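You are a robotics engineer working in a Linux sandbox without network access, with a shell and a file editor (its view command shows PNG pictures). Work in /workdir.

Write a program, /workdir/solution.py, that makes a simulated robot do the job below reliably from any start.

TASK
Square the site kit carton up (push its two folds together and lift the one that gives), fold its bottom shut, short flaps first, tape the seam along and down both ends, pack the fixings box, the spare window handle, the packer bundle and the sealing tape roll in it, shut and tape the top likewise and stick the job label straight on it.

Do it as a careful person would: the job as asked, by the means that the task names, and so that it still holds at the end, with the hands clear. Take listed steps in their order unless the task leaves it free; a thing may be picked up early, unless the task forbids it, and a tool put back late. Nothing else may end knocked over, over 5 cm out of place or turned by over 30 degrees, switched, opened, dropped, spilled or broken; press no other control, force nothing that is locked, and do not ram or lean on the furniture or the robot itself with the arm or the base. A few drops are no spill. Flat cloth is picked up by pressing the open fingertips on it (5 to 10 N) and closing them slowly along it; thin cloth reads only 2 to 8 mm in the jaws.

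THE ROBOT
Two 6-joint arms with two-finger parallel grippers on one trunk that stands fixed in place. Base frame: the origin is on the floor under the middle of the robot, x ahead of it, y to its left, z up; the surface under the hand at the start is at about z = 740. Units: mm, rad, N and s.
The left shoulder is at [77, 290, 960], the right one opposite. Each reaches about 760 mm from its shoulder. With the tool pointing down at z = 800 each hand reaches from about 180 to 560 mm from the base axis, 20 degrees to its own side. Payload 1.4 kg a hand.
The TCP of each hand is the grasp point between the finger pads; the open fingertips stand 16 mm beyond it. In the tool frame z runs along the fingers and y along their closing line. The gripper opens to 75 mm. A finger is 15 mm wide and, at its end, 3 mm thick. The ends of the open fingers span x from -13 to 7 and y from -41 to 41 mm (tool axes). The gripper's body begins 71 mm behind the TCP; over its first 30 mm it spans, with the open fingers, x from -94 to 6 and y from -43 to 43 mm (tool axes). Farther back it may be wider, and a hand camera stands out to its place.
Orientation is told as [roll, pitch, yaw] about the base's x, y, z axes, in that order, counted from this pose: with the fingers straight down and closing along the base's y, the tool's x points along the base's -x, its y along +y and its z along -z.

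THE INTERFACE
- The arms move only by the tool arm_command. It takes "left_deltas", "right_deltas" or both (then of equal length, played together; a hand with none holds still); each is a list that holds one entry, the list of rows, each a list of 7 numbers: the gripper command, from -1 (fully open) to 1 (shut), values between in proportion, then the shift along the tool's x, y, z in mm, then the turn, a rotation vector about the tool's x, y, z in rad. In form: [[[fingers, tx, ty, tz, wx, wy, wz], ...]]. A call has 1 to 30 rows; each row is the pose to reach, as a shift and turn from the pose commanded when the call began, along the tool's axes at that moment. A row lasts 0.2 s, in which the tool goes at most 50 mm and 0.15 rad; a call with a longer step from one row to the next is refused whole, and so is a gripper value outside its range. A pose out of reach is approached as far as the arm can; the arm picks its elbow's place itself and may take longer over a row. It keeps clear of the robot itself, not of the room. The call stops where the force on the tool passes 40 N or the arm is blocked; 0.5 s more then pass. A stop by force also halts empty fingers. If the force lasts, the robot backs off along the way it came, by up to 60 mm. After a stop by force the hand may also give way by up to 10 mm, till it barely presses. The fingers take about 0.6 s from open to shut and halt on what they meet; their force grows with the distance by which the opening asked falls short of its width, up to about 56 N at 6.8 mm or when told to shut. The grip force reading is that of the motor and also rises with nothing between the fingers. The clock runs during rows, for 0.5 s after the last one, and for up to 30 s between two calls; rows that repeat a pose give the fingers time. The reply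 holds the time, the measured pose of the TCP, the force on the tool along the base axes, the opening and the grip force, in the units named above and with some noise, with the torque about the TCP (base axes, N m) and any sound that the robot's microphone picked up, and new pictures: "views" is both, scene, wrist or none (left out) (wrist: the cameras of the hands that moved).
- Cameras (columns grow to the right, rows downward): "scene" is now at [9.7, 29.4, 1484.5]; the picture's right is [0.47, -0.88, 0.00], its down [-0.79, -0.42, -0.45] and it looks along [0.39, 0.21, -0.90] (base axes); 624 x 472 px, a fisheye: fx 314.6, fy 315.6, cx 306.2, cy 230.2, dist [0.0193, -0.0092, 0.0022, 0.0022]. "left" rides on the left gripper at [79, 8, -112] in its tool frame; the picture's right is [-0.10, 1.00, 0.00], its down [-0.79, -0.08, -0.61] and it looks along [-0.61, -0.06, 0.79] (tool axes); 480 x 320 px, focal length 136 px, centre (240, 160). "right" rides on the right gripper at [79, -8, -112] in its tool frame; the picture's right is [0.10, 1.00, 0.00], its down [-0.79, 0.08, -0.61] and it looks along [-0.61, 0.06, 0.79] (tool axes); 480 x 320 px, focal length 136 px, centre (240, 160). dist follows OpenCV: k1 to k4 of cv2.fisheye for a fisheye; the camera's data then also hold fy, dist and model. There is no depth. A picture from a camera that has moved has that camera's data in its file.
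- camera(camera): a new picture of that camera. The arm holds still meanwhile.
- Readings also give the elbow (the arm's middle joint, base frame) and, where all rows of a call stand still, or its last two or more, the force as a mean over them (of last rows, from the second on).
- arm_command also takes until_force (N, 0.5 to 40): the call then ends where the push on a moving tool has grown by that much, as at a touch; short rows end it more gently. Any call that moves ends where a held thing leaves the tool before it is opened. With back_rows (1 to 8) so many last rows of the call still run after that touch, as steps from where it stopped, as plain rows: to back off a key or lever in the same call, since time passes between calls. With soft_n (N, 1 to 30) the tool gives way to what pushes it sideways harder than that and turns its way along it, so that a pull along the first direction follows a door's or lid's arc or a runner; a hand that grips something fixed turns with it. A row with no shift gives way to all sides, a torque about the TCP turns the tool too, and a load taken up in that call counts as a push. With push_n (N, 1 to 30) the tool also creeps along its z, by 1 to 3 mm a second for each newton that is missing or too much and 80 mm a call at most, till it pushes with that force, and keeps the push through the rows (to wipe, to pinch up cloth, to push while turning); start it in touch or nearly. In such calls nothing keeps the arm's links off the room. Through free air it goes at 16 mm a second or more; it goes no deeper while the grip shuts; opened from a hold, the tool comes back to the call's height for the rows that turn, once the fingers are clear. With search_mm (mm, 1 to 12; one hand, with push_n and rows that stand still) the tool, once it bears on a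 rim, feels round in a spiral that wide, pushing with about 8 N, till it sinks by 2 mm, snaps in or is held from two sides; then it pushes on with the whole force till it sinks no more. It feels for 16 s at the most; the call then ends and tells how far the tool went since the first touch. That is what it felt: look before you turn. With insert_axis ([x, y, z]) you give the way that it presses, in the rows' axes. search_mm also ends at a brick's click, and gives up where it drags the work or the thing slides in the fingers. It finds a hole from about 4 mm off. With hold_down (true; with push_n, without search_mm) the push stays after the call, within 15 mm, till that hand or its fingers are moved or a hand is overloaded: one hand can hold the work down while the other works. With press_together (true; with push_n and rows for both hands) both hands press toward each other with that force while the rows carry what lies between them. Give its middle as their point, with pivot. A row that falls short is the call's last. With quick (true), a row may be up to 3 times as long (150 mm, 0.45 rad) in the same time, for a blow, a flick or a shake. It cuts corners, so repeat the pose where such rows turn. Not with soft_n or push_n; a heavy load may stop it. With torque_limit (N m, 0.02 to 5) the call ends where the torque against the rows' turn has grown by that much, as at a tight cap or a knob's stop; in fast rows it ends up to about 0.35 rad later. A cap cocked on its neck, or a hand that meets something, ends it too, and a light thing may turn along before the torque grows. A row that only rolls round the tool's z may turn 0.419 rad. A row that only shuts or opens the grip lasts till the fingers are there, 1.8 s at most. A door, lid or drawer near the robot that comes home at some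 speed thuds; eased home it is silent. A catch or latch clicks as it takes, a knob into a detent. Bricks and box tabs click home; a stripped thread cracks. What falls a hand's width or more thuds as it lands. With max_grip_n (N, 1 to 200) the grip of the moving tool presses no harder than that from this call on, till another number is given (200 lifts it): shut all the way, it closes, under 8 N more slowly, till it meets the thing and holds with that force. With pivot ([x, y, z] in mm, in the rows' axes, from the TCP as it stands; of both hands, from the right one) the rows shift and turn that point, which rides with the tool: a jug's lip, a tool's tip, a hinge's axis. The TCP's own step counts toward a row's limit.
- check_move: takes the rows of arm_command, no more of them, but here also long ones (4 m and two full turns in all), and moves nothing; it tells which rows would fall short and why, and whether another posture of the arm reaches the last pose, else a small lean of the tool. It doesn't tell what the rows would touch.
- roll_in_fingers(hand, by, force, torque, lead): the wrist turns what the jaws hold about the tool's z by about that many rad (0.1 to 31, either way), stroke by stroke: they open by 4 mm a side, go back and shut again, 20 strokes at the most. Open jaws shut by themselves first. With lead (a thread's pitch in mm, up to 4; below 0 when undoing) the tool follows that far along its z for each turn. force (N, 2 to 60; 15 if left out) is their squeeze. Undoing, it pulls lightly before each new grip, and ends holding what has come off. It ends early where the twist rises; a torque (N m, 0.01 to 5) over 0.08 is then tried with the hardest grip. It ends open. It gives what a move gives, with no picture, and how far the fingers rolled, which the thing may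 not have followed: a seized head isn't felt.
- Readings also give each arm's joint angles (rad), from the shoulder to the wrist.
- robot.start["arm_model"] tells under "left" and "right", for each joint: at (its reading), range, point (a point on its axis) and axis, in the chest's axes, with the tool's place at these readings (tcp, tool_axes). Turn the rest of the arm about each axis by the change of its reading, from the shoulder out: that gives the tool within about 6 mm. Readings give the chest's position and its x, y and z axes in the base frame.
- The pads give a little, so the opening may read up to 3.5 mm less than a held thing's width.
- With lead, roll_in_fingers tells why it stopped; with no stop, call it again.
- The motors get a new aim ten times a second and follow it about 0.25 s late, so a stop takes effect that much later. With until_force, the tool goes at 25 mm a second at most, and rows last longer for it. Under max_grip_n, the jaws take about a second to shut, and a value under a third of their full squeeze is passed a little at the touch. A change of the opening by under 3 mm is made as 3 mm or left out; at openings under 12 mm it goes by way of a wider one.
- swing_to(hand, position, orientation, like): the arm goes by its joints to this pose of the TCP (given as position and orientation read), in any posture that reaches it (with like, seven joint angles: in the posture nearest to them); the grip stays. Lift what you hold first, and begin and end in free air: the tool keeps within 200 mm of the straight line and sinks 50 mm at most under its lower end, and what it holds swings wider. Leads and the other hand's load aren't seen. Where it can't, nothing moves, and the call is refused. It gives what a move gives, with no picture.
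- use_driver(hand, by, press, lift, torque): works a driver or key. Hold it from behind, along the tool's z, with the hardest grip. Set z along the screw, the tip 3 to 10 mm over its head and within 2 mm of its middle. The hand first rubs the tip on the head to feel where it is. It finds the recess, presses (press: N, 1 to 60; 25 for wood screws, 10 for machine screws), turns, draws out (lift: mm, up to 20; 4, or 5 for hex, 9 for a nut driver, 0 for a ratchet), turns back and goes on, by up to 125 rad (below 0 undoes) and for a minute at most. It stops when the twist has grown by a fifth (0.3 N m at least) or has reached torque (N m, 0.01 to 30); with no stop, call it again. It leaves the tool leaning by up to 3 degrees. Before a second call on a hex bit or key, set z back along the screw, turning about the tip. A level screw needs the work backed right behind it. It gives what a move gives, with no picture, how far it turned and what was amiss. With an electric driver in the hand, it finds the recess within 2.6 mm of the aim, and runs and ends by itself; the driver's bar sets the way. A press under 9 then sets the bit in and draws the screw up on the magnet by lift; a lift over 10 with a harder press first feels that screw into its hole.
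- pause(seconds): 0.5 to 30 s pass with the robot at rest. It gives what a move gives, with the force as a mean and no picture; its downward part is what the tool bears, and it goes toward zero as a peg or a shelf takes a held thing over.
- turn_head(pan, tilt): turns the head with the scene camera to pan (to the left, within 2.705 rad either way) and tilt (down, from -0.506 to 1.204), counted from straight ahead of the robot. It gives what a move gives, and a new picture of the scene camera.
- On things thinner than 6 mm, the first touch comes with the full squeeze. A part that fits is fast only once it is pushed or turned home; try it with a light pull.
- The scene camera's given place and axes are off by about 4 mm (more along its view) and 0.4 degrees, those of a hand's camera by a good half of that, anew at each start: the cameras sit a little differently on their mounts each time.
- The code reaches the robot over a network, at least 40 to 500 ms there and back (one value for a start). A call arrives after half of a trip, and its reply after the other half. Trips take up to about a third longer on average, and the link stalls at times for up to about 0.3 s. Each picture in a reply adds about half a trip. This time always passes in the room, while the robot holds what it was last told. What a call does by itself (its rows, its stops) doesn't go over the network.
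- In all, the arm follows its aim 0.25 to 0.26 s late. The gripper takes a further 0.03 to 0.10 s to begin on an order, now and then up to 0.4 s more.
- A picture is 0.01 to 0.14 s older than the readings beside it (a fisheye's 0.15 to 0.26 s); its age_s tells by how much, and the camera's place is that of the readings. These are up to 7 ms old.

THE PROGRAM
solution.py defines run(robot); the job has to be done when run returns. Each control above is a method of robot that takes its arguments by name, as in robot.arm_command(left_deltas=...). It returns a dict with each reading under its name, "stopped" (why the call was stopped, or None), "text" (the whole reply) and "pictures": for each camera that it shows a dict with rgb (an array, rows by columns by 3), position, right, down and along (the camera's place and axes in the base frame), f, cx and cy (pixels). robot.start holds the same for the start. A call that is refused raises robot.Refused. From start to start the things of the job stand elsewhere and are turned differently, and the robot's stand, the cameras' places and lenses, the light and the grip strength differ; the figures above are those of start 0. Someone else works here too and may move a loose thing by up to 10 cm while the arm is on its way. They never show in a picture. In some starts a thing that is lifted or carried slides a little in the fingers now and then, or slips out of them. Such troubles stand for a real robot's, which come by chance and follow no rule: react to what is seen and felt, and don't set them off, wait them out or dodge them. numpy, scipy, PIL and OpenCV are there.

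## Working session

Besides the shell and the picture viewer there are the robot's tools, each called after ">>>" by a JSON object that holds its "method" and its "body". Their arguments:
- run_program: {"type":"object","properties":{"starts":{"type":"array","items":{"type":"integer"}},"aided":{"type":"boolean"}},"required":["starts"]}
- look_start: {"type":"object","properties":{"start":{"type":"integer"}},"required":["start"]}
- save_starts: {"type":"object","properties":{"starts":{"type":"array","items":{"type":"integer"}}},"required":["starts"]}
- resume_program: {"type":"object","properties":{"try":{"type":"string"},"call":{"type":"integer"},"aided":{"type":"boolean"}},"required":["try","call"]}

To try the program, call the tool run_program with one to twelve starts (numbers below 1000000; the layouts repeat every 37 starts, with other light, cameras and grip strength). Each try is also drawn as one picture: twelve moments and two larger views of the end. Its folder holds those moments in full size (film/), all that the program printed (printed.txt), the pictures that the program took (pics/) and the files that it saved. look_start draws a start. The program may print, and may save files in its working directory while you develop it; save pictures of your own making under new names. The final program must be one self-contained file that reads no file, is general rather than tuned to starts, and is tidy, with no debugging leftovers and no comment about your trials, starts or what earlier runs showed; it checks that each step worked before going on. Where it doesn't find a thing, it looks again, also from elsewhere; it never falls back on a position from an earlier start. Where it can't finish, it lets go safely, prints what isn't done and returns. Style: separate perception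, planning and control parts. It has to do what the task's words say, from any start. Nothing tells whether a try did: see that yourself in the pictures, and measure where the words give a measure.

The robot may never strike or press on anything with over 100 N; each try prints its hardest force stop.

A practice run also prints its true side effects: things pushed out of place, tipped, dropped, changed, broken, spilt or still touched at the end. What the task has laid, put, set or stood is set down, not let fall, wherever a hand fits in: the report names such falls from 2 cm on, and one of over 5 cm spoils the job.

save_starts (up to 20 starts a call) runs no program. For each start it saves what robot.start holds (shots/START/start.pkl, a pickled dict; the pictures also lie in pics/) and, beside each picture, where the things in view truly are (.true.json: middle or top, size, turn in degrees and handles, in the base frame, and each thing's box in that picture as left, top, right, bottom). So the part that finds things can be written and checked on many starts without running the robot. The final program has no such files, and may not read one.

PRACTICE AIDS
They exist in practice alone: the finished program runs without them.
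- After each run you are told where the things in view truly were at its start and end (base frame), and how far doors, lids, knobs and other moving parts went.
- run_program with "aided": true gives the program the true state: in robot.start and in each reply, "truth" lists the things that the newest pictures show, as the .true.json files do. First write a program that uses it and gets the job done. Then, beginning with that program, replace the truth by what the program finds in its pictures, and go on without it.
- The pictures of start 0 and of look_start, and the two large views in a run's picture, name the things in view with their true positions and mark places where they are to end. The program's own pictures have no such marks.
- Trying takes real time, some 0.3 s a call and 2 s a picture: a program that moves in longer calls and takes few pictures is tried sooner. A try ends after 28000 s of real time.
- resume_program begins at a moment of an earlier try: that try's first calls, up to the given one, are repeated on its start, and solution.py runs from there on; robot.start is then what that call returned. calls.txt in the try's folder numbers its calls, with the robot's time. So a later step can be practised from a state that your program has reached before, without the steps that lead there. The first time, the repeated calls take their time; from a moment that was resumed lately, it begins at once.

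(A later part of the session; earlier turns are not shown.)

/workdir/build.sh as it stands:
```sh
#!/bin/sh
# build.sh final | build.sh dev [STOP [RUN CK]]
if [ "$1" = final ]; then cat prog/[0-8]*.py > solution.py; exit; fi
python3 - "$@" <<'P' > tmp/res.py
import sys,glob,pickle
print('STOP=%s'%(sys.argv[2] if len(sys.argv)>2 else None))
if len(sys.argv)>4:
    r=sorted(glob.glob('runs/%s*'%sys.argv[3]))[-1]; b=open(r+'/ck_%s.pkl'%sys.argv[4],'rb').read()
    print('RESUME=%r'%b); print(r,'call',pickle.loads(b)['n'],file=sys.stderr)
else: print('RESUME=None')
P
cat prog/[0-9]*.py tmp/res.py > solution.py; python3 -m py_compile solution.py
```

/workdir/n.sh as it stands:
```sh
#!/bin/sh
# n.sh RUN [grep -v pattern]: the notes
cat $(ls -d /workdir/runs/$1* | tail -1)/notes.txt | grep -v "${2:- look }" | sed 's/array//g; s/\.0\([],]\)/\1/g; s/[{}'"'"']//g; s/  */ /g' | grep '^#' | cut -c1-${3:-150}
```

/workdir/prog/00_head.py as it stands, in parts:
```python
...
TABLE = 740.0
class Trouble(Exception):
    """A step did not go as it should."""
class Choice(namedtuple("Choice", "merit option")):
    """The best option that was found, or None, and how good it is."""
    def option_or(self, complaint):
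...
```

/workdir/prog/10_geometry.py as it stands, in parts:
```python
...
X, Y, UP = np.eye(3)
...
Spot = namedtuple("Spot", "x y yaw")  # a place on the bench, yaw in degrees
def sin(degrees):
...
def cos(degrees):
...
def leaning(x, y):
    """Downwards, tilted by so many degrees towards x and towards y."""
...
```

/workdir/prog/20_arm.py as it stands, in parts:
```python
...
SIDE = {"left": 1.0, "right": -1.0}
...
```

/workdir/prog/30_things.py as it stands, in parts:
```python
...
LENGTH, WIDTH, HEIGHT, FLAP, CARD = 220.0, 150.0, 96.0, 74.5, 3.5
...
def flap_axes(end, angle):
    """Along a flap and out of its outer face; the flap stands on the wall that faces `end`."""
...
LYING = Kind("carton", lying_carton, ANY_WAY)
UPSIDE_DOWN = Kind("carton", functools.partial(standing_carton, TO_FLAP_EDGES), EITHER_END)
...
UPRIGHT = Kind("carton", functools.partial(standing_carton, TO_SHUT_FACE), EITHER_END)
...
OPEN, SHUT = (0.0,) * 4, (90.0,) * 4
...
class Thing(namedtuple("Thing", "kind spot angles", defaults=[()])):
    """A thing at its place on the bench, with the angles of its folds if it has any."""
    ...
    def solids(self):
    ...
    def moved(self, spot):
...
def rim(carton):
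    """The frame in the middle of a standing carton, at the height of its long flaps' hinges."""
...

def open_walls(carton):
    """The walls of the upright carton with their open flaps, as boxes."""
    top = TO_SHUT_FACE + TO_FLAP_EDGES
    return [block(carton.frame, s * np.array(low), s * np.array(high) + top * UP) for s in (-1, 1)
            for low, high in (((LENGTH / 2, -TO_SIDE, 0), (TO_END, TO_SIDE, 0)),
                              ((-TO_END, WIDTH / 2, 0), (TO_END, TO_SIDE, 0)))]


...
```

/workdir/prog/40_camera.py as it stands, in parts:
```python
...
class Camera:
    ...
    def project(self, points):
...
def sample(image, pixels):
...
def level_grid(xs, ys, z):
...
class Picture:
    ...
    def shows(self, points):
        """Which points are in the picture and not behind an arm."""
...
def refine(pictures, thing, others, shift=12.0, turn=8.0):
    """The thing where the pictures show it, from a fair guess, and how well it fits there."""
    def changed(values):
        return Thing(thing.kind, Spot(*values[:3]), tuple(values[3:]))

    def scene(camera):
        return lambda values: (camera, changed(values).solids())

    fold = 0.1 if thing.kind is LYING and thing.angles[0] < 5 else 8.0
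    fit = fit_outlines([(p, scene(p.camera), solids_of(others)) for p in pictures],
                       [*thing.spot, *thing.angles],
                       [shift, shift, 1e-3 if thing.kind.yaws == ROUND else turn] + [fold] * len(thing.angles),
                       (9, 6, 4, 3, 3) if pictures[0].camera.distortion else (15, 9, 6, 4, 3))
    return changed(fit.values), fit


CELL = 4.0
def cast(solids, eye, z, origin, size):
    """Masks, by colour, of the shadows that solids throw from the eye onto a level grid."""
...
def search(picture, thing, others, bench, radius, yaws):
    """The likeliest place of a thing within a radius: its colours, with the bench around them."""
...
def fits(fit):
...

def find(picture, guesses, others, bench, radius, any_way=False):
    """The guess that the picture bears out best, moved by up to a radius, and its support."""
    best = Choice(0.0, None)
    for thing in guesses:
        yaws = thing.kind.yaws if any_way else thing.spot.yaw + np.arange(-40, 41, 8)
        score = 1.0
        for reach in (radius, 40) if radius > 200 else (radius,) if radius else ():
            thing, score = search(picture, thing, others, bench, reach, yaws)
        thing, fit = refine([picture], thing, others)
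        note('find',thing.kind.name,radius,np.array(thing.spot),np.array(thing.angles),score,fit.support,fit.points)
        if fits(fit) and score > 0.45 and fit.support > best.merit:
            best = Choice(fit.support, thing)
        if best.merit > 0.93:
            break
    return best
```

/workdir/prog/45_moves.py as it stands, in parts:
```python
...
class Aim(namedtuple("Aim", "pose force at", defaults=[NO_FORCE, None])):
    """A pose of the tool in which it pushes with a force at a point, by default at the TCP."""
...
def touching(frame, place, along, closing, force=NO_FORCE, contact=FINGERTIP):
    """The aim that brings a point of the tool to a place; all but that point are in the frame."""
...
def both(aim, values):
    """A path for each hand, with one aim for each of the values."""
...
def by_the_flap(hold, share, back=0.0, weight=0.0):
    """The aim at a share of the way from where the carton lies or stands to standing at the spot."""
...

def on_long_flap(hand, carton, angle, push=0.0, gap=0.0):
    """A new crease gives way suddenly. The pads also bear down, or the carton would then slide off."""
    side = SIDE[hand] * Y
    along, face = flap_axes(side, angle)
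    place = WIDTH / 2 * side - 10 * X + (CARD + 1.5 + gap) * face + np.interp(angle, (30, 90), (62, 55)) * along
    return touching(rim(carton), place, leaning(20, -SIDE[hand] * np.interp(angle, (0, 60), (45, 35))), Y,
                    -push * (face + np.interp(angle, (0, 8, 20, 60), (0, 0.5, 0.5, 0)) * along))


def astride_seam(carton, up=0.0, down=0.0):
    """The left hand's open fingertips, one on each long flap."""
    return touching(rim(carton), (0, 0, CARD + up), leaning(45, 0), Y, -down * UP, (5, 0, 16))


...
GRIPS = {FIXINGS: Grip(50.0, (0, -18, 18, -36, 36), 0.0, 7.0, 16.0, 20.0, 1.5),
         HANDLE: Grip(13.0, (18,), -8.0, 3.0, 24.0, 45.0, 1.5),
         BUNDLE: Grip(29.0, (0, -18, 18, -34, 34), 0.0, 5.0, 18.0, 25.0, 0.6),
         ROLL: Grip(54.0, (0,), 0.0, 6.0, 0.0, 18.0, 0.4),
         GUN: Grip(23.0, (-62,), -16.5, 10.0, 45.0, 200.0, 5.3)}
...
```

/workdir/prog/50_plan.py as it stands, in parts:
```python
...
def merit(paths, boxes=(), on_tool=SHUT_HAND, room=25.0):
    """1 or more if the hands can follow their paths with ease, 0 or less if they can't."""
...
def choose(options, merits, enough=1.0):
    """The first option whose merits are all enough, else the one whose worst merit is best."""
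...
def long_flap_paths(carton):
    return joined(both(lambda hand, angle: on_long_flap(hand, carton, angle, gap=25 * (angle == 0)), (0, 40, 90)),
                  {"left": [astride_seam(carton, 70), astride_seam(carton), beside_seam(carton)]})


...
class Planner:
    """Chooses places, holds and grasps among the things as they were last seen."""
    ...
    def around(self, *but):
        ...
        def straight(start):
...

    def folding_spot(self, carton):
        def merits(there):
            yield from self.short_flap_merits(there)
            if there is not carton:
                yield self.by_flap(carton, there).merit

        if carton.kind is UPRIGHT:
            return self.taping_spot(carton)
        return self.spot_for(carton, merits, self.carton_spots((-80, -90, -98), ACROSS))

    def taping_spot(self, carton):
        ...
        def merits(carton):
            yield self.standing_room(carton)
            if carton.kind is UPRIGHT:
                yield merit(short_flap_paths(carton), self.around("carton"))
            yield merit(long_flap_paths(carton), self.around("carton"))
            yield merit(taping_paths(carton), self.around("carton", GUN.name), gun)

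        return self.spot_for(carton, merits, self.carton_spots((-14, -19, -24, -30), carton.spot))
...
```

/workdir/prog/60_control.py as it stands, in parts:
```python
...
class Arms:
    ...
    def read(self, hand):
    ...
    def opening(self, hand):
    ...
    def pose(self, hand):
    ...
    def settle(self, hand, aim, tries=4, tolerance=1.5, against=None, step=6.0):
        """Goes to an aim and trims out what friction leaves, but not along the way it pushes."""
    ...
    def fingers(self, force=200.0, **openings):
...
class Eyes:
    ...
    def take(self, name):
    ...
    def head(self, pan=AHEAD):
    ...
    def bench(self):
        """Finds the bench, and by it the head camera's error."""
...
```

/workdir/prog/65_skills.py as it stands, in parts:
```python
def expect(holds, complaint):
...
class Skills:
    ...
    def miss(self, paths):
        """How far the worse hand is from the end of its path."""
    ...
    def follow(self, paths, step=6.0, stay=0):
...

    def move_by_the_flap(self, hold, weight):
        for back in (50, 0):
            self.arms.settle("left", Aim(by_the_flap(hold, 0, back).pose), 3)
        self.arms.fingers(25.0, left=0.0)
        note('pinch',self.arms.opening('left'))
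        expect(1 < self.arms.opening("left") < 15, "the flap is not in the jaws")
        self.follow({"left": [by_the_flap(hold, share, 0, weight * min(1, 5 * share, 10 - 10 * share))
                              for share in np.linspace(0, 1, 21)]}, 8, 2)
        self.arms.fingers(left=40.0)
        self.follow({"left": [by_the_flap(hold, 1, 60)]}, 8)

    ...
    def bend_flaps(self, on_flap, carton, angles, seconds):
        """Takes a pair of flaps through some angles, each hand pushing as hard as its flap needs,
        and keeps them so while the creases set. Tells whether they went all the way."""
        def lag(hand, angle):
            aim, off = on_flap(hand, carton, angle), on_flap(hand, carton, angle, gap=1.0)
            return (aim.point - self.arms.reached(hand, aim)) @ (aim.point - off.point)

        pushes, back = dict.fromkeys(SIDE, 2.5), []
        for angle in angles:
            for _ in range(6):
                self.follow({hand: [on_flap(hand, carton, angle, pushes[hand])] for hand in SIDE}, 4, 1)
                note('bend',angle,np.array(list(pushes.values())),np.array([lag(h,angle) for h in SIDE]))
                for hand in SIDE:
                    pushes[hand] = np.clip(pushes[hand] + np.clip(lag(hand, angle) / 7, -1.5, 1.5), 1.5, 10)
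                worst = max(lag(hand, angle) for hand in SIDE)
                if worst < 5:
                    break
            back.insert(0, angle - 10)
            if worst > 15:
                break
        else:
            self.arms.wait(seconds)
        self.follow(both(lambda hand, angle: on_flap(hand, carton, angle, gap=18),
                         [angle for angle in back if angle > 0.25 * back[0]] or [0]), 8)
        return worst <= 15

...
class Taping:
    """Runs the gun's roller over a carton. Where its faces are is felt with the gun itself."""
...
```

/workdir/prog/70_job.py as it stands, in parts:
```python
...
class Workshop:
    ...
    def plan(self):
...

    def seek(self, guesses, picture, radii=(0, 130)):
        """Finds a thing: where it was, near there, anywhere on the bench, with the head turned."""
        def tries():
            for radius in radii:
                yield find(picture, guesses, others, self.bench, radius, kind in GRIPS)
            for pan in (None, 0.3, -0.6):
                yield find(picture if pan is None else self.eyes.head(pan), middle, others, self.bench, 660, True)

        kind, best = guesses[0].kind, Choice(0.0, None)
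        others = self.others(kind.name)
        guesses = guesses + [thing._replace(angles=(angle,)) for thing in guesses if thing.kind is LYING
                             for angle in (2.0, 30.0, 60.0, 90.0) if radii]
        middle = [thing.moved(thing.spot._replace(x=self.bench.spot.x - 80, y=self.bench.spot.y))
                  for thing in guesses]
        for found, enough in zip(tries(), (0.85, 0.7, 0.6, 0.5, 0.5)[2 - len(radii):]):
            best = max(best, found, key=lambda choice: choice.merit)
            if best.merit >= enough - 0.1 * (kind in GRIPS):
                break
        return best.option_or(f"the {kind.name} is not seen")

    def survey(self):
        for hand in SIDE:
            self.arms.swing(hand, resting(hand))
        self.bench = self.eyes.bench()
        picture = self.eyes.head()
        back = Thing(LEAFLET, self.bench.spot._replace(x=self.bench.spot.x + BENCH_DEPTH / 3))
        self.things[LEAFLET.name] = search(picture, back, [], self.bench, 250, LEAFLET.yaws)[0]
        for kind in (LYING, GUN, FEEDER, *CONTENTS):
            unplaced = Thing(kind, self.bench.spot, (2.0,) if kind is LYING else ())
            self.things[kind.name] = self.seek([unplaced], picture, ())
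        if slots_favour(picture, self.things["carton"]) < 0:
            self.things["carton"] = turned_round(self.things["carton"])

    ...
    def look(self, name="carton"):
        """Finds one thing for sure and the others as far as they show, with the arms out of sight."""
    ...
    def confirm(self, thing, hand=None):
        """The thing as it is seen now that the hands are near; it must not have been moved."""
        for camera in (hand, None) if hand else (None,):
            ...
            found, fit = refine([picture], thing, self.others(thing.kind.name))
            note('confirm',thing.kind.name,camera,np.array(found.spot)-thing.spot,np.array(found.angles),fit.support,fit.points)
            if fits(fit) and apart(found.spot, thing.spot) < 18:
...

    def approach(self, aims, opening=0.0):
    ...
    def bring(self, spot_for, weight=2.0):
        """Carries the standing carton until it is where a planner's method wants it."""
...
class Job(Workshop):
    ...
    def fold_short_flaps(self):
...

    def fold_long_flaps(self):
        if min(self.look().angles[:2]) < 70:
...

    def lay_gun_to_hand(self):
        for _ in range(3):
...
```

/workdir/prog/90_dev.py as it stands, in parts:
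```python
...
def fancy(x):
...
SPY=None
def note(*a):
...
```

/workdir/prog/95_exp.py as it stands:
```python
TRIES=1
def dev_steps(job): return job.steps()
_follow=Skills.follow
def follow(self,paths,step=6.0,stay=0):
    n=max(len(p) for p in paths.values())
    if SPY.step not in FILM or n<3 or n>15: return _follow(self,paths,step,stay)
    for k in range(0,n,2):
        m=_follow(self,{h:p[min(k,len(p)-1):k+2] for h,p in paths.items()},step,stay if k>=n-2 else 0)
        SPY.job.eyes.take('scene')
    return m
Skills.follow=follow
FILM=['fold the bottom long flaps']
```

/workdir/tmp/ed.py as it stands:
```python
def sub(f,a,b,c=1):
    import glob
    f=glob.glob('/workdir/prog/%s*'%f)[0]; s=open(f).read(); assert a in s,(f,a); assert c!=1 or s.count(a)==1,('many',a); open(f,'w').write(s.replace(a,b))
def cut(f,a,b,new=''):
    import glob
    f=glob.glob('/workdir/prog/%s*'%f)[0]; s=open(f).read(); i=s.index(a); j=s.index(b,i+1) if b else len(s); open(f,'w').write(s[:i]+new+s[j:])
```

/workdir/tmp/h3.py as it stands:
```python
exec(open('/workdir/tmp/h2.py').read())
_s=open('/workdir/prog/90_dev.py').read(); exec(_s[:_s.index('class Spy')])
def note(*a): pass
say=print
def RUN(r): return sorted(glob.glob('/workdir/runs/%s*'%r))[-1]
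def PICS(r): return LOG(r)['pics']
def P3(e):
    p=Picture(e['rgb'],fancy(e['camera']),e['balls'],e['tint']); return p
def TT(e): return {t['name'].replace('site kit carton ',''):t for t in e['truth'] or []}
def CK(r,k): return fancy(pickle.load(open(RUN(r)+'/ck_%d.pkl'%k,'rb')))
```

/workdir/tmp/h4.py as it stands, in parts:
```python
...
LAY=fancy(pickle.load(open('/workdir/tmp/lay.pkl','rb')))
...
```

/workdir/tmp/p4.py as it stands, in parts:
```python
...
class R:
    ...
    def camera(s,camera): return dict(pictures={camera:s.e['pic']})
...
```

```bash
cd /workdir; cat > tmp/e.py <<'E'
exec(open('/workdir/tmp/ed.py').read())
cut('45','def on_long_flap','def astride_seam','''# A long flap's new crease is stiff and then gives way suddenly, so that the carton would slide
# off between two pushes. Each is first broken by a hand that pinches the flap and bears down.

Crease = namedtuple("Crease", "hand side turn")
CREASED, CREASE_REST, LONG_FLAP_REST = 48.0, 20.0, 53.0


def creasing(crease, carton, angle, back=0.0, down=0.0):
    along, face = flap_axes(crease.side * Y, angle)
    place = crease.side * WIDTH / 2 * Y + CARD / 2 * face + (FLAP - 20 + back) * along
    aim = touching(rim(carton), place, sin(crease.turn) * X - cos(crease.turn) * along,
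                   crease.side * face, contact=np.zeros(3))
    return Aim(aim.pose, -down * UP, rim(carton).p)


def on_long_flap(hand, carton, angle, push=0.0, gap=0.0):
    side = SIDE[hand] * Y
    along, face = flap_axes(side, angle)
    place = WIDTH / 2 * side - 10 * X + (CARD + 1.5 + gap) * face + np.interp(angle, (30, 90), (58, 55)) * along
    return touching(rim(carton), place, leaning(20, -SIDE[hand] * 35), Y, -push * face)


''')
sub('50','gap=25 * (angle == 0)), (0, 40, 90))','gap=25 * (angle < 30)), (20, 50, 90))')
sub('50','''    def folding_spot(self, carton):''','''    def crease(self, carton, side):
        def merits(crease):
            ways = (0, 55), (0, 0), (CREASED, 0), (CREASE_REST, 55)
            yield merit({crease.hand: [creasing(crease, carton, *way) for way in ways]}, self.around("carton"))

        hands = ("right", "left")[::side]
        return choose((Crease(hand, side, turn) for turn in (20, 35, 50) for hand in hands), merits)

    def folding_spot(self, carton):''')
sub('50','''            yield merit(long_flap_paths(carton), self.around("carton"))
''','''            yield merit(long_flap_paths(carton), self.around("carton"))
            yield from (self.crease(carton, side).merit for side in uncreased(carton))
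''')
sub('30','''def open_walls(carton):''','''def uncreased(carton):
    """The sides whose long flaps still stand straight."""
    return [side for side, angle in zip((1, -1), carton.angles[2:]) if angle < 11]


def refolded(thing):
    """The thing with its folds at other angles that they may have taken."""
    if thing.kind is LYING:
        return [thing._replace(angles=(angle,)) for angle in (2.0, 30.0, 60.0, 90.0)]
    pairs = [*itertools.product((0.0, 25.0, 53.0), repeat=2), SHUT[2:]]
    return [thing._replace(angles=(*thing.angles[:2], *pair)) for pair in pairs if thing.angles]


def open_walls(carton):''')
cut('70','            for radius in radii:','        middle = ','''            for radius in radii:
                yield find(picture, guesses if radius else expected, others, self.bench, radius, kind in GRIPS)
            for pan in (None, 0.3, -0.6):
                yield find(picture if pan is None else self.eyes.head(pan), middle, others, self.bench, 660, True)

        kind, best = expected[0].kind, Choice(0.0, None)
        others = self.others(kind.name)
        guesses = expected + (refolded(expected[0]) if radii else [])
''')
sub('70','def seek(self, guesses, picture','def seek(self, expected, picture')
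sub('70','(0.85, 0.7, 0.6, 0.5, 0.5)','(0.78, 0.68, 0.6, 0.5, 0.5)')
cut('65','    def move_by_the_flap','        self.follow({"left": [by_the_flap(hold, share','''    def pinch_flap(self, hand, before, at):
        for aim in (before, at):
            self.arms.settle(hand, Aim(aim.pose), 3)
        self.arms.fingers(25.0, **{hand: 0.0})
        note('pinch',self.arms.opening(hand))
        expect(1 < self.arms.opening(hand) < 15, "the flap is not in the jaws")

    def crease(self, crease, carton, start):
        def path(angles, down):
            return {crease.hand: [creasing(crease, carton, angle, 0, down) for angle in angles]}

        self.pinch_flap(crease.hand, creasing(crease, carton, start, 50), creasing(crease, carton, start))
        self.follow(path([start], 6), 4, 1)
        self.follow(path(np.linspace(start, CREASED, 9), 6), 4, 5)
        self.follow(path(np.linspace(CREASED, CREASE_REST, 5), 4), 5)
        self.follow(path([CREASE_REST], 0), 5)
        self.arms.fingers(**{crease.hand: 40.0})
        self.follow({crease.hand: [creasing(crease, carton, CREASE_REST, 60)]}, 8)

    def move_by_the_flap(self, hold, weight):
        self.pinch_flap("left", by_the_flap(hold, 0, 50), by_the_flap(hold, 0))
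''')
sub('65','''                worst = max(lag(hand, angle) for hand in SIDE)
                if worst < 5:
                    break
            back.insert(0, angle - 10)
            if worst > 15:
                break''','''                if max(lag(hand, angle) for hand in SIDE) < 5:
                    break
            back.insert(0, angle - 10)
            astray = self.miss(both(lambda hand, angle: on_flap(hand, carton, angle), [angle])) > 24
            if astray:
                break''')
sub('65','return worst <= 15','return not astray')
cut('70','    def fold_long_flaps','    def lay_gun_to_hand','''    def crease(self, carton, side):
        def start():
            return carton.angles[2 if side > 0 else 3]

        crease = self.plan.crease(carton, side).option_or("a long flap is out of reach")
        self.approach({crease.hand: creasing(crease, carton, start(), 55)}, 44.0)
        carton = self.confirm(carton)
        rests = (CREASE_REST, carton.angles[3]) if side > 0 else (carton.angles[2], CREASE_REST)
        self.things["carton"] = carton._replace(angles=(*carton.angles[:2], *rests))
        self.skills.crease(crease, carton, start())

    def fold_long_flaps(self):
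        if min(self.look().angles[:2]) < 70:
            self.fold_short_flaps()
        carton = self.bring(Planner.taping_spot, self.weight)
        for side in uncreased(carton):
            self.crease(carton, side)
            carton = self.look()
        if not uncreased(carton):
            start = min(carton.angles[2:])
            self.approach({hand: on_long_flap(hand, carton, start, gap=25) for hand in SIDE})
            carton = self.confirm(carton)
            self.things["carton"] = carton._replace(angles=(88.0, 88.0, LONG_FLAP_REST, LONG_FLAP_REST))
            self.skills.bend_flaps(on_long_flap, carton, np.linspace(start, 90, 7), 10)
            carton = self.look()
        if min(carton.angles[2:]) < 40:
            self.things["carton"] = carton._replace(angles=(60.0, 60.0, *carton.angles[2:]))
            raise Trouble("the long flaps do not go down")

''')
sub('95','n<3 or n>15','n<9 or n>15')
E
python3 tmp/e.py; cat > tmp/a.py <<'E'
exec(open('/workdir/tmp/h4.py').read())
P=Planner(LAY[1]['bench'],{})
for kind in (UPSIDE_DOWN,UPRIGHT):
    for s in ((420,-20,-24),(360,-120,-14),(450,-20,-24),(390,-100,-24),(420,80,-19),(375,-160,-30)):
        c=Thing(kind,Spot(*s),OPEN); print(s,*['%.1f %s'%(m,o and tuple(o)) for m,o in (P.crease(c,1),P.crease(c,-1))])
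E
python3 tmp/a.py;  ./build.sh dev 6 061 4
```

```text
(420, -20, -24) 3.7 ('left', 1, 35) 2.8 ('left', -1, 35)
(360, -120, -14) 2.5 ('right', 1, 35) 2.0 ('right', -1, 50)
(450, -20, -24) 3.5 ('left', 1, 35) 1.4 ('left', -1, 35)
(390, -100, -24) 1.1 ('right', 1, 35) 3.4 ('left', -1, 50)
(420, 80, -19) 1.7 ('left', 1, 20) 1.2 ('left', -1, 20)
(375, -160, -30) 1.8 ('right', 1, 35) 0.4 ('left', -1, 50)
(420, -20, -24) 1.5 ('left', 1, 20) 3.7 ('left', -1, 35)
(360, -120, -14) 2.6 ('right', 1, 20) 1.6 ('right', -1, 35)
(450, -20, -24) 4.0 ('left', 1, 35) 4.4 ('left', -1, 35)
(390, -100, -24) 1.9 ('right', 1, 20) 1.8 ('left', -1, 35)
(420, 80, -19) 3.7 ('left', 1, 20) 3.4 ('left', -1, 20)
(375, -160, -30) 2.6 ('right', 1, 20) 1.3 ('left', -1, 50)runs/061_start3 call 124
```

>>> {"method": "resume_program", "body": {"try": "061_start3", "call": 124, "aided": true}}

```text
start 3: the program ran to its end; ended at 525 s after 82 calls; force stops 0; side effects: site carton back bottom is still touched; picture: runs/064_start3/film.png
truly, at the start (base frame, mm): fixings box middle [391.0, 160.0, 756.0], turned 27.0 degrees; site kit carton inside top [413.0, -34.0, 818.0], turned -91.0 degrees; spare window handle middle [500.0, 365.0, 749.0], turned 68.0 degrees; packer bundle middle [597.0, 163.0, 752.0], turned 154.0 degrees; sealing tape roll middle [398.0, 319.0, 750.0], turned -102.0 degrees; job label middle [707.0, 185.0, 815.0], turned -100.0 degrees; site kit carton front bottom flap middle [369.0, -33.0, 742.0], turned to 0.0 degrees (shut 90.0, open 0.0); site kit carton left bottom flap middle [373.0, 2.0, 748.0], turned to 0.0 degrees (shut 90.0, open 0.0); site kit carton back bottom flap middle [367.0, -183.0, 751.0], turned to 0.0 degrees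 (shut 90.0, open 0.0); site kit carton left wall middle [456.0, 1.0, 748.0], turned to 2.0 degrees (shut 90.0, open 0.0); site kit carton back wall middle [453.0, -184.0, 751.0], turned to 178.0 degrees (shut 90.0, open 0.0); site kit carton front top flap middle [541.0, -35.0, 742.0], turned to 0.0 degrees (shut 90.0, open 0.0); site kit carton left top flap middle [538.0, 0.0, 748.0], turned to 0.0 degrees (shut 90.0, open 0.0); site kit carton back top flap middle [540.0, -185.0, 751.0], turned to 0.0 degrees (shut 90.0, open 0.0)
truly, at the end (base frame, mm): site kit carton middle [373.0, -120.0, 864.0], turned -14.0 degrees; fixings box middle [503.0, 258.0, 756.0], turned 2.0 degrees; site kit carton inside top [392.0, -45.0, 906.0], turned -14.0 degrees; spare window handle middle [500.0, 365.0, 749.0], turned 68.0 degrees; packer bundle middle [372.0, 398.0, 752.0], turned -171.0 degrees; sealing tape roll middle [398.0, 319.0, 750.0], turned -102.0 degrees; job label middle [707.0, 185.0, 815.0], turned -100.0 degrees; site kit carton back bottom flap middle [412.0, 14.0, 948.0], turned to 21.8 degrees (shut 90.0, open 0.0); site kit carton front bottom flap middle [377.0, -107.0, 948.0], turned to 21.2 degrees (shut 90.0, open 0.0); site kit carton left bottom flap middle [323.0, -29.0, 910.0], turned to 87.3 degrees (shut 90.0, open 0.0); site kit carton right bottom flap middle [466.0, -63.0, 909.0], turned to 89.3 degrees (shut 90.0, open 0.0); site kit carton back wall middle [415.0, 28.0, 864.0], turned to 92.0 degrees (shut 90.0, open 0.0); site kit carton left wall middle [286.0, -19.0, 864.0], turned to 88.0 degrees (shut 90.0, open 0.0); site kit carton right wall middle [503.0, -73.0, 864.0], turned to 88.0 degrees (shut 90.0, open 0.0); site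 kit carton back top flap middle [415.0, 27.0, 778.0], turned to 1.1 degrees (shut 90.0, open 0.0); site kit carton front top flap middle [374.0, -120.0, 778.0], turned to 0.6 degrees (shut 90.0, open 0.0)
truly, parts that move: site kit carton front bottom flap turns from 90 (shut) to 0 (open) degrees: 0 at the start, -3 to 43.2 on the way, 21.2 at the end; site kit carton left bottom flap turns from 90 (shut) to 0 (open) degrees: 0 at the start, 0 to 87.6 on the way, 87.3 at the end; site kit carton back bottom flap turns from 90 (shut) to 0 (open) degrees: 0 at the start, -5 to 46 on the way, 21.8 at the end; site kit carton left wall turns from 90 (shut) to 0 (open) degrees: 2 at the start, 2 to 89.5 on the way, 88 at the end; site kit carton back wall turns from 90 (shut) to 0 (open) degrees: 178 at the start, 90.5 to 178 on the way, 92 at the end; site kit carton front top flap turns from 90 (shut) to 0 (open) degrees: 0 at the start, 0 to 0.6 on the way, 0.6 at the end; site kit carton left top flap turns from 90 (shut) to 0 (open) degrees: 0 at the start, 0 to 0.1 on the way, 0.1 at the end; site kit carton back top flap turns from 90 (shut) to 0 (open) degrees: 0 at the start, 0 to 1.2 on the way, 1.1 at the end
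#206 TROUBLE the carton has been moved
#206 FAILED in 5 fold the bottom long flaps Trouble('the carton has been moved')
  File "solution.py", line 1877, in expect
```

```bash
cd /workdir; ./n.sh 064 | grep -v "Trace" | awk -F'[# ]' '$2>145' | cut -c1-110; python3 tmp/v.py 064 5: 6 1.0 | cut -c1-120 | sed 's/ [a-z]tf=[^ ]*//g; s/ [lr][wb]f*=[^ ]*//g'
```

```text
#148 confirm carton None [ 0.6 -0.3 0.2] [85. 85. -3.7 -2.3] 0.82 132
#155 pinch 3.00
#156 follow left: [-2, 3, -1]
#157 follow left: [-0, 4, -1]
#159 follow left: [-1, 1, -0]
#161 follow left: [-1, -0, 0]
#163 follow left: [-2, -2, 0]
#165 follow left: [-2, -2, 0]
#167 follow left: [0, 3, -3]
#168 follow left: [1, 1, -1]
#170 follow left: [0, -2, 6]
#173 find carton 0 [427.1 -14.5 -22.2] [85. 85. 24.9 -2.2] 1.00 0.78 115
#177 confirm carton None [ 0.3 -0.2 -0.1] [85. 85. 24.9 -2.2] 0.78 80
#184 pinch 3.00
#185 follow left: [-6, -2, -4]
#186 follow left: [-6, -1, -3]
#188 follow left: [-5, 0, -2]
#190 follow left: [-4, 2, -2]
#192 follow left: [-4, 3, -1]
#194 follow left: [-2, 3, 1]
#196 follow left: [-7, 6, -2]
#197 follow left: [-4, 4, 3]
#199 follow left: [-1, -0, -2]
#202 find carton 0 [422.2 -11.5 -20.5] [85. 85. 24.1 15.2] 1.00 0.72 116
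#202 find carton 130 [421.8 -11.4 -20.5] [85. 85. 24.1 15.3] 0.86187094 0.72 116
#202 find carton 130 [421.3 -11.6 -20.4] [85. 85. 20.2 14.2] 0.7795125 0.65 116
#202 find carton 130 [420.8 -11.9 -20.7] [85. 85. 17.8 17.5] 0.7936789 0.65 115
#202 find carton 130 [421. -11.8 -20.7] [85. 85. 19.8 52.8] 0.77685815 0.61 115
#202 find carton 130 [422.5 -11.2 -20.4] [85. 85. 24.4 13.7] 0.845462 0.72 115
#202 find carton 130 [422. -11.4 -20.5] [85. 85. 24.2 23.3] 0.85948706 0.72 115
#202 find carton 130 [422.5 -11.4 -20.6] [85. 85. 24.2 52.8] 0.84098595 0.68 115
#202 find carton 130 [422.3 -11.2 -20.5] [85. 85. 53. 13.7] 0.8354753 0.60 114
#202 find carton 130 [421.7 -11.4 -20.6] [85. 85. 53. 21.8] 0.8518485 0.61 114
#202 find carton 130 [422.6 -11.4 -20.6] [85. 85. 53. 52.8] 0.8289418 0.55 114
#202 find carton 130 [422.1 -11.4 -20.5] [85. 85. 90. 90.] 0.8387966 0.75 84
#206 confirm carton None [ 0.7 -0.3 -0.2] [85. 85. 90. 90.] 0.02 50
#206 TROUBLE the carton has been moved
#206 FAILED in 5 fold the bottom long flaps Trouble(the carton has been moved)
158 s ([386.0, -83.0, 864.0], -24.0, 90) bbf=2.8 bw=92.5 fbf=0.4
160 s ([386.0, -84.0, 864.0], -24.0, 90) bbf=14.5 bw=92.4 fbf=0.4
162 s ([386.0, -85.0, 864.0], -24.0, 90) bbf=26.8 bw=92.6 fbf=0.4
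164 s ([386.0, -86.0, 864.0], -24.0, 90) bbf=39.8 fbf=0.4
166 s ([386.0, -86.0, 864.0], -23.0, 90) bbf=46.0 fbf=0.4
173 s ([386.0, -85.0, 864.0], -24.0, 90) 
177 s ([386.0, -85.0, 864.0], -24.0, 90) fbf=0.4 bbf=21.9 bw=92.6
187 s ([383.0, -86.0, 864.0], -22.0, 90) fbf=2.7 bbf=21.9 bw=91.7
189 s ([383.0, -84.0, 864.0], -23.0, 90) fbf=14.0 bbf=21.9 bw=90.9 lt
191 s ([384.0, -82.0, 864.0], -22.0, 90) fbf=26.0 bbf=21.9 bw=91.2
193 s ([385.0, -82.0, 864.0], -23.0, 90) fbf=38.2 bbf=21.9 bw=90.8
195 s ([387.0, -82.0, 866.0], -22.0, 91) fbf=43.2 bbf=21.3 bw=90.5
202 s ([384.0, -83.0, 864.0], -22.0, 90) 
206 s ([373.0, -120.0, 864.0], -14.0, 90) bbf=21.8 fbf=21.2 bw=92.0
```

View /workdir/tmp/m.png

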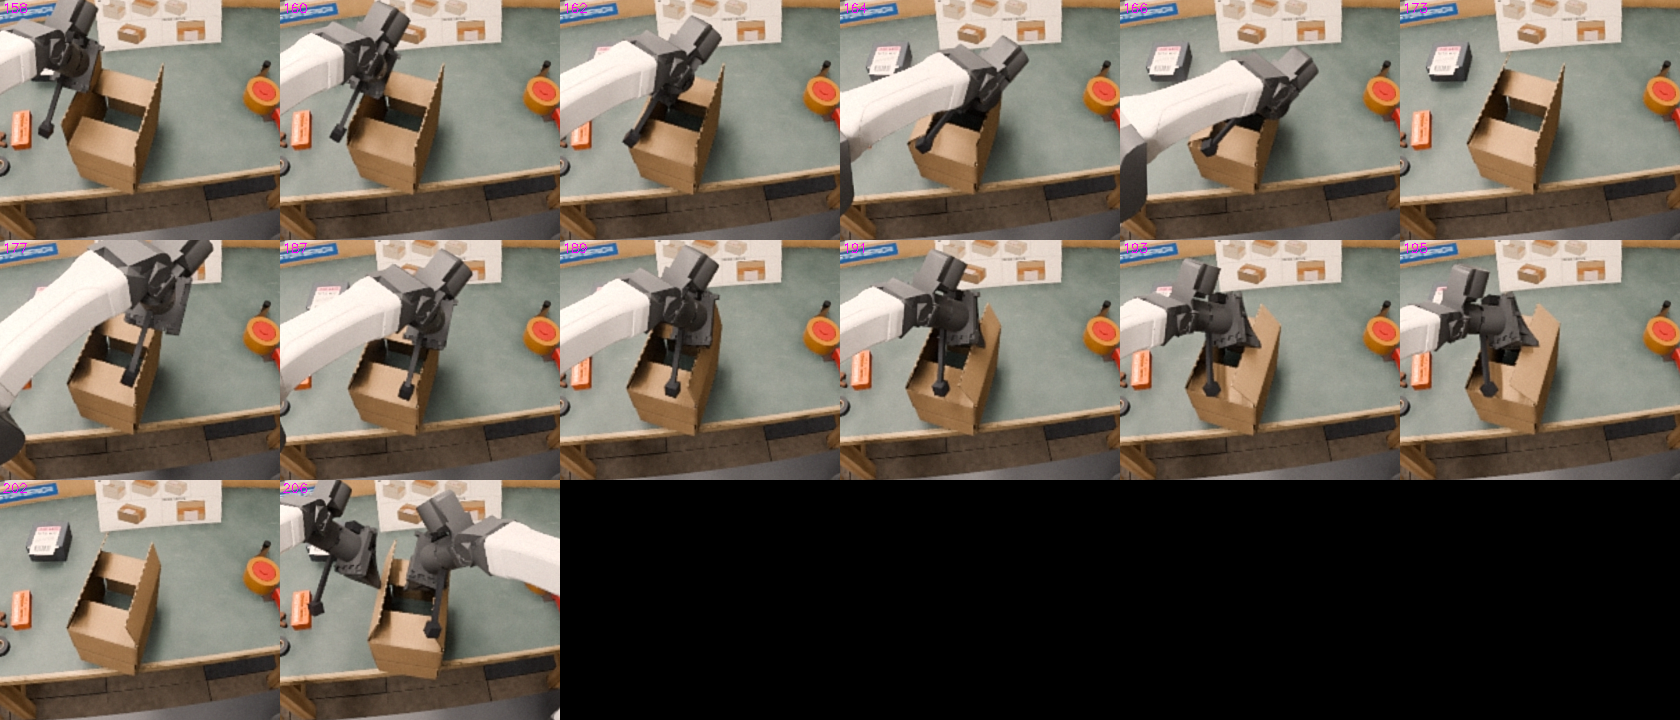

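```bash
cd /workdir; cat > tmp/e.py <<'E'
exec(open('/workdir/tmp/ed.py').read())
cut('40','def find(picture',None,'''def cover(picture, thing):
    """How much more of the area within a thing's outline has its colours than has not."""
    steps, z = np.arange(-100, 100) * CELL, TABLE + 100
    grid = level_grid(thing.spot.x + steps, thing.spot.y + steps, z)
    masks = cast(thing.solids(), picture.camera.pose.p, z, grid[0, 0, :2], grid.shape[:2])
    known, pixels = picture.shows(grid), picture.camera.project(grid)
    return sum(np.sum(mask * known * (2 * np.clip(sample(picture.colours[colour], pixels), 0, 1) - 1))
               for colour, mask in masks.items())


def find(picture, guesses, others, bench, radius, any_way=False):
    """The guess that the picture bears out best, moved by up to a radius, and its support."""
    found = [Choice(0.0, None)]
    for thing in guesses:
        yaws = thing.kind.yaws if any_way else thing.spot.yaw + np.arange(-40, 41, 8)
        score = 1.0
        for reach in (radius, 40) if radius > 200 else (radius,) if radius else ():
            thing, score = search(picture, thing, others, bench, reach, yaws)
        thing, fit = refine([picture], thing, others)
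        note('find',thing.kind.name,radius,np.array(thing.spot),np.array(thing.angles),score,fit.support,fit.points,cover(picture,thing))
        if fits(fit) and score > 0.45:
            found.append(Choice(fit.support, thing))
    least = max(choice.merit for choice in found) - 0.15
    return max((choice for choice in found if choice.merit >= least),
               key=lambda choice: cover(picture, choice.option) if choice.option else 0)


''')
E
python3 tmp/e.py; cat > tmp/a.py <<'E'
exec(open('/workdir/tmp/h3.py').read())
def note(*a): print('   ',np.round(a[3]),np.round(a[4][2:]),'%.2f %d %.0f'%(a[6],a[7],a[8]))
for r,n,tr in (('064',202,'22 21'),('064',173,'22 0'),('062',170,'8 53')):
    e=[e for e in PICS(r) if e['n']==n][0]; T=fancy(e['things']); c=T.pop('carton'); print(r,n,tr)
    print(find(P3(e),[c]+refolded(c),list(T.values()),fancy(e['bench']),130).option[1:])
E
python3 tmp/a.py
```

```text
064 202 22 21
    [422. -11. -20.] [24. 15.] 0.72 116 3376
    [421. -12. -20.] [20. 14.] 0.65 116 3362
    [421. -12. -21.] [18. 17.] 0.65 115 3329
    [421. -12. -20.] [22. 53.] 0.68 142 3270
    [422. -11. -20.] [24. 14.] 0.72 115 3347
    [422. -11. -20.] [24. 23.] 0.72 115 3354
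    [422. -11. -21.] [24. 53.] 0.68 115 3249
    [422. -11. -20.] [53. 14.] 0.60 114 3263
    [422. -11. -21.] [53. 22.] 0.61 114 3281
    [423. -11. -21.] [53. 53.] 0.55 114 3150
    [422. -11. -21.] [90. 90.] 0.75 84 3317
(Spot(x=np.float64(421.7730612740432), y=np.float64(-11.429152584548437), yaw=np.float64(-20.476976015500707)), (np.float64(85.0), np.float64(85.0), np.float64(24.07905944102871), np.float64(15.287082291350982)))
064 173 22 0
    [427. -15. -22.] [25. -2.] 0.78 115 3282
    [427. -15. -22.] [ 2. -2.] 0.52 149 2717
    [426. -15. -22.] [22. 25.] 0.68 146 3159
    [426. -15. -22.] [22. 53.] 0.68 146 3157
    [427. -14. -22.] [25. -2.] 0.77 115 3280
    [427. -14. -22.] [25. 25.] 0.66 116 3145
    [428. -14. -22.] [25. 53.] 0.67 116 3136
    [427. -14. -22.] [53. -2.] 0.67 114 3190
    [428. -14. -22.] [53. 25.] 0.56 115 3046
    [427. -14. -22.] [53. 53.] 0.57 115 3039
    [427. -14. -22.] [90. 90.] 0.79 84 3242
(Spot(x=np.float64(427.12970308160044), y=np.float64(-14.520291806095292), yaw=np.float64(-22.205189936638725)), (np.float64(85.0), np.float64(85.0), np.float64(24.878335679606405), np.float64(-2.172460954775831)))
062 170 8 53
    [397. -44. -22.] [53. 54.] 0.48 117 3332
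    [394. -53. -21.] [5. 0.] 0.51 138 3439
    [394. -54. -21.] [ 5. 25.] 0.51 134 3399
    [397. -47. -21.] [10. 55.] 0.69 157 3623
    [410. -49. -21.] [12.  0.] 0.54 163 3334
    [409. -49. -21.] [12. 25.] 0.55 158 3303
    [398. -45. -21.] [12. 55.] 0.67 156 3571
    [411. -50. -22.] [53.  0.] 0.40 124 3065
    [410. -50. -22.] [53. 25.] 0.39 118 3024
    [397. -44. -22.] [53. 54.] 0.48 117 3332
    [412. -50. -22.] [90. 90.] 0.61 84 3198
(Spot(x=np.float64(397.14537303721403), y=np.float64(-46.716154914143374), yaw=np.float64(-20.82762812625279)), (np.float64(88.0), np.float64(88.0), np.float64(10.24828124256731), np.float64(55.217529065218926)))
```

```bash
cd /workdir; cat > tmp/e.py <<'E'
exec(open('/workdir/tmp/ed.py').read())
sub('40',',fit.points,cover(picture,thing))',',fit.points)')
sub('40','fold = 0.1 if thing.kind is LYING and thing.angles[0] < 5 else 8.0','fold = 2.5 if thing.kind is not LYING else 0.1 if thing.angles[0] < 5 else 8.0')
cut('70','    def seek(','    def survey','''    def seek(self, expected, picture, anywhere=False):
        """Finds a thing: as it should be, near there, folded otherwise, anywhere on the bench, and
        with the head turned. Each way that it has to go on, it asks less of the fit."""
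        def tries():
            if not anywhere:
                yield 0.78, find(picture, expected, others, self.bench, 0)
                yield 0.64, find(picture, expected, others, self.bench, 130, kind in GRIPS)
                yield 0.6, find(picture, refolded(expected[0]), others, self.bench, 130)
            for pan, enough in ((None, 0.6), (0.3, 0.5), (-0.6, 0.5)):
                yield enough, find(self.eyes.head(pan) if pan else picture, middle, others, self.bench, 660, True)

        kind, best = expected[0].kind, Choice(0.0, None)
        others = self.others(kind.name)
        middle = [thing.moved(thing.spot._replace(x=self.bench.spot.x - 80, y=self.bench.spot.y))
                  for thing in expected]
        for enough, found in tries():
            best = max(best, found, key=lambda choice: choice.merit)
            if best.merit >= enough - 0.1 * (kind in GRIPS):
                break
        return best.option_or(f"the {kind.name} is not seen")

''')
sub('70','self.seek([unplaced], picture, ())','self.seek([unplaced], picture, anywhere=True)')
cut('70','        if not uncreased(carton):','    def lay_gun_to_hand','''        start = min(carton.angles[2:])
        self.approach({hand: on_long_flap(hand, carton, start, gap=25) for hand in SIDE})
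        carton = self.confirm(carton)
        if not self.skills.bend_flaps(on_long_flap, carton, np.linspace(start, 90, 7), 10):
            self.things["carton"] = carton._replace(angles=(60.0, 60.0, *carton.angles[2:]))
            raise Trouble("the long flaps do not go down")
        self.things["carton"] = carton._replace(angles=(88.0, 88.0, LONG_FLAP_REST, LONG_FLAP_REST))

''')
sub('45','48.0, 20.0, 53.0','48.0, 22.0, 53.0')
E
python3 tmp/e.py; sed -i "s/^FILM=.*/FILM=[]/" prog/95_exp.py; cat >> prog/95_exp.py <<'E'
_go=Taping.go
def go(self,*a,**k):
    _go(self,*a,**k)
    SPY.k=getattr(SPY,'k',0)+1 if 'k' in vars(SPY) else 1
    if SNAP and SPY.k%SNAP==0: SPY.job.eyes.take('scene')
Taping.go=go
SNAP=4
E
sed -i 's/SPY.k=getattr(SPY,.k.,0)+1 if/SPY.k=SPY.k+1 if/' prog/95_exp.py; ./build.sh dev 6 061 4
```

```text
runs/061_start3 call 124
```

>>> {"method": "resume_program", "body": {"try": "061_start3", "call": 124, "aided": true}}

```text
start 3: the program ran to its end; ended at 858 s after 240 calls; force stops 0; side effects: none; picture: runs/065_start3/film.png
truly, at the start (base frame, mm): fixings box middle [391.0, 160.0, 756.0], turned 27.0 degrees; site kit carton inside top [413.0, -34.0, 818.0], turned -91.0 degrees; spare window handle middle [500.0, 365.0, 749.0], turned 68.0 degrees; packer bundle middle [597.0, 163.0, 752.0], turned 154.0 degrees; sealing tape roll middle [398.0, 319.0, 750.0], turned -102.0 degrees; job label middle [707.0, 185.0, 815.0], turned -100.0 degrees; site kit carton front bottom flap middle [369.0, -33.0, 742.0], turned to 0.0 degrees (shut 90.0, open 0.0); site kit carton left bottom flap middle [373.0, 2.0, 748.0], turned to 0.0 degrees (shut 90.0, open 0.0); site kit carton back bottom flap middle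 [367.0, -183.0, 751.0], turned to 0.0 degrees (shut 90.0, open 0.0); site kit carton left wall middle [456.0, 1.0, 748.0], turned to 2.0 degrees (shut 90.0, open 0.0); site kit carton back wall middle [453.0, -184.0, 751.0], turned to 178.0 degrees (shut 90.0, open 0.0); site kit carton front top flap middle [541.0, -35.0, 742.0], turned to 0.0 degrees (shut 90.0, open 0.0); site kit carton left top flap middle [538.0, 0.0, 748.0], turned to 0.0 degrees (shut 90.0, open 0.0); site kit carton back top flap middle [540.0, -185.0, 751.0], turned to 0.0 degrees (shut 90.0, open 0.0)
truly, at the end (base frame, mm): site kit carton middle [396.0, -80.0, 864.0], turned -18.0 degrees; fixings box middle [503.0, 258.0, 756.0], turned 2.0 degrees; site kit carton inside top [419.0, -7.0, 906.0], turned -18.0 degrees; spare window handle middle [500.0, 365.0, 749.0], turned 68.0 degrees; packer bundle middle [372.0, 398.0, 752.0], turned -171.0 degrees; sealing tape roll middle [398.0, 319.0, 750.0], turned -102.0 degrees; job label middle [707.0, 185.0, 815.0], turned -100.0 degrees; red tape gun middle [473.0, -549.0, 769.0], turned 46.0 degrees
truly, parts that move: site kit carton front bottom flap turns from 90 (shut) to 0 (open) degrees: 0 at the start, -2.8 to 90.3 on the way, 90.2 at the end; site kit carton left bottom flap turns from 90 (shut) to 0 (open) degrees: 0 at the start, 0 to 90 on the way, 89.9 at the end; site kit carton back bottom flap turns from 90 (shut) to 0 (open) degrees: 0 at the start, -5.1 to 90 on the way, 90 at the end; site kit carton left wall turns from 90 (shut) to 0 (open) degrees: 2 at the start, 2 to 90.1 on the way, 87.8 at the end; site kit carton back wall turns from 90 (shut) to 0 (open) degrees: 178 at the start, 89.9 to 178 on the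 way, 92.1 at the end; site kit carton front top flap turns from 90 (shut) to 0 (open) degrees: 0 at the start, 0 to 2.3 on the way, 2 at the end; site kit carton left top flap turns from 90 (shut) to 0 (open) degrees: 0 at the start, 0 to 0.1 on the way, 0.1 at the end; site kit carton back top flap turns from 90 (shut) to 0 (open) degrees: 0 at the start, 0 to 2 on the way, 0.8 at the end
#364 ended after 6 tape the bottom
```

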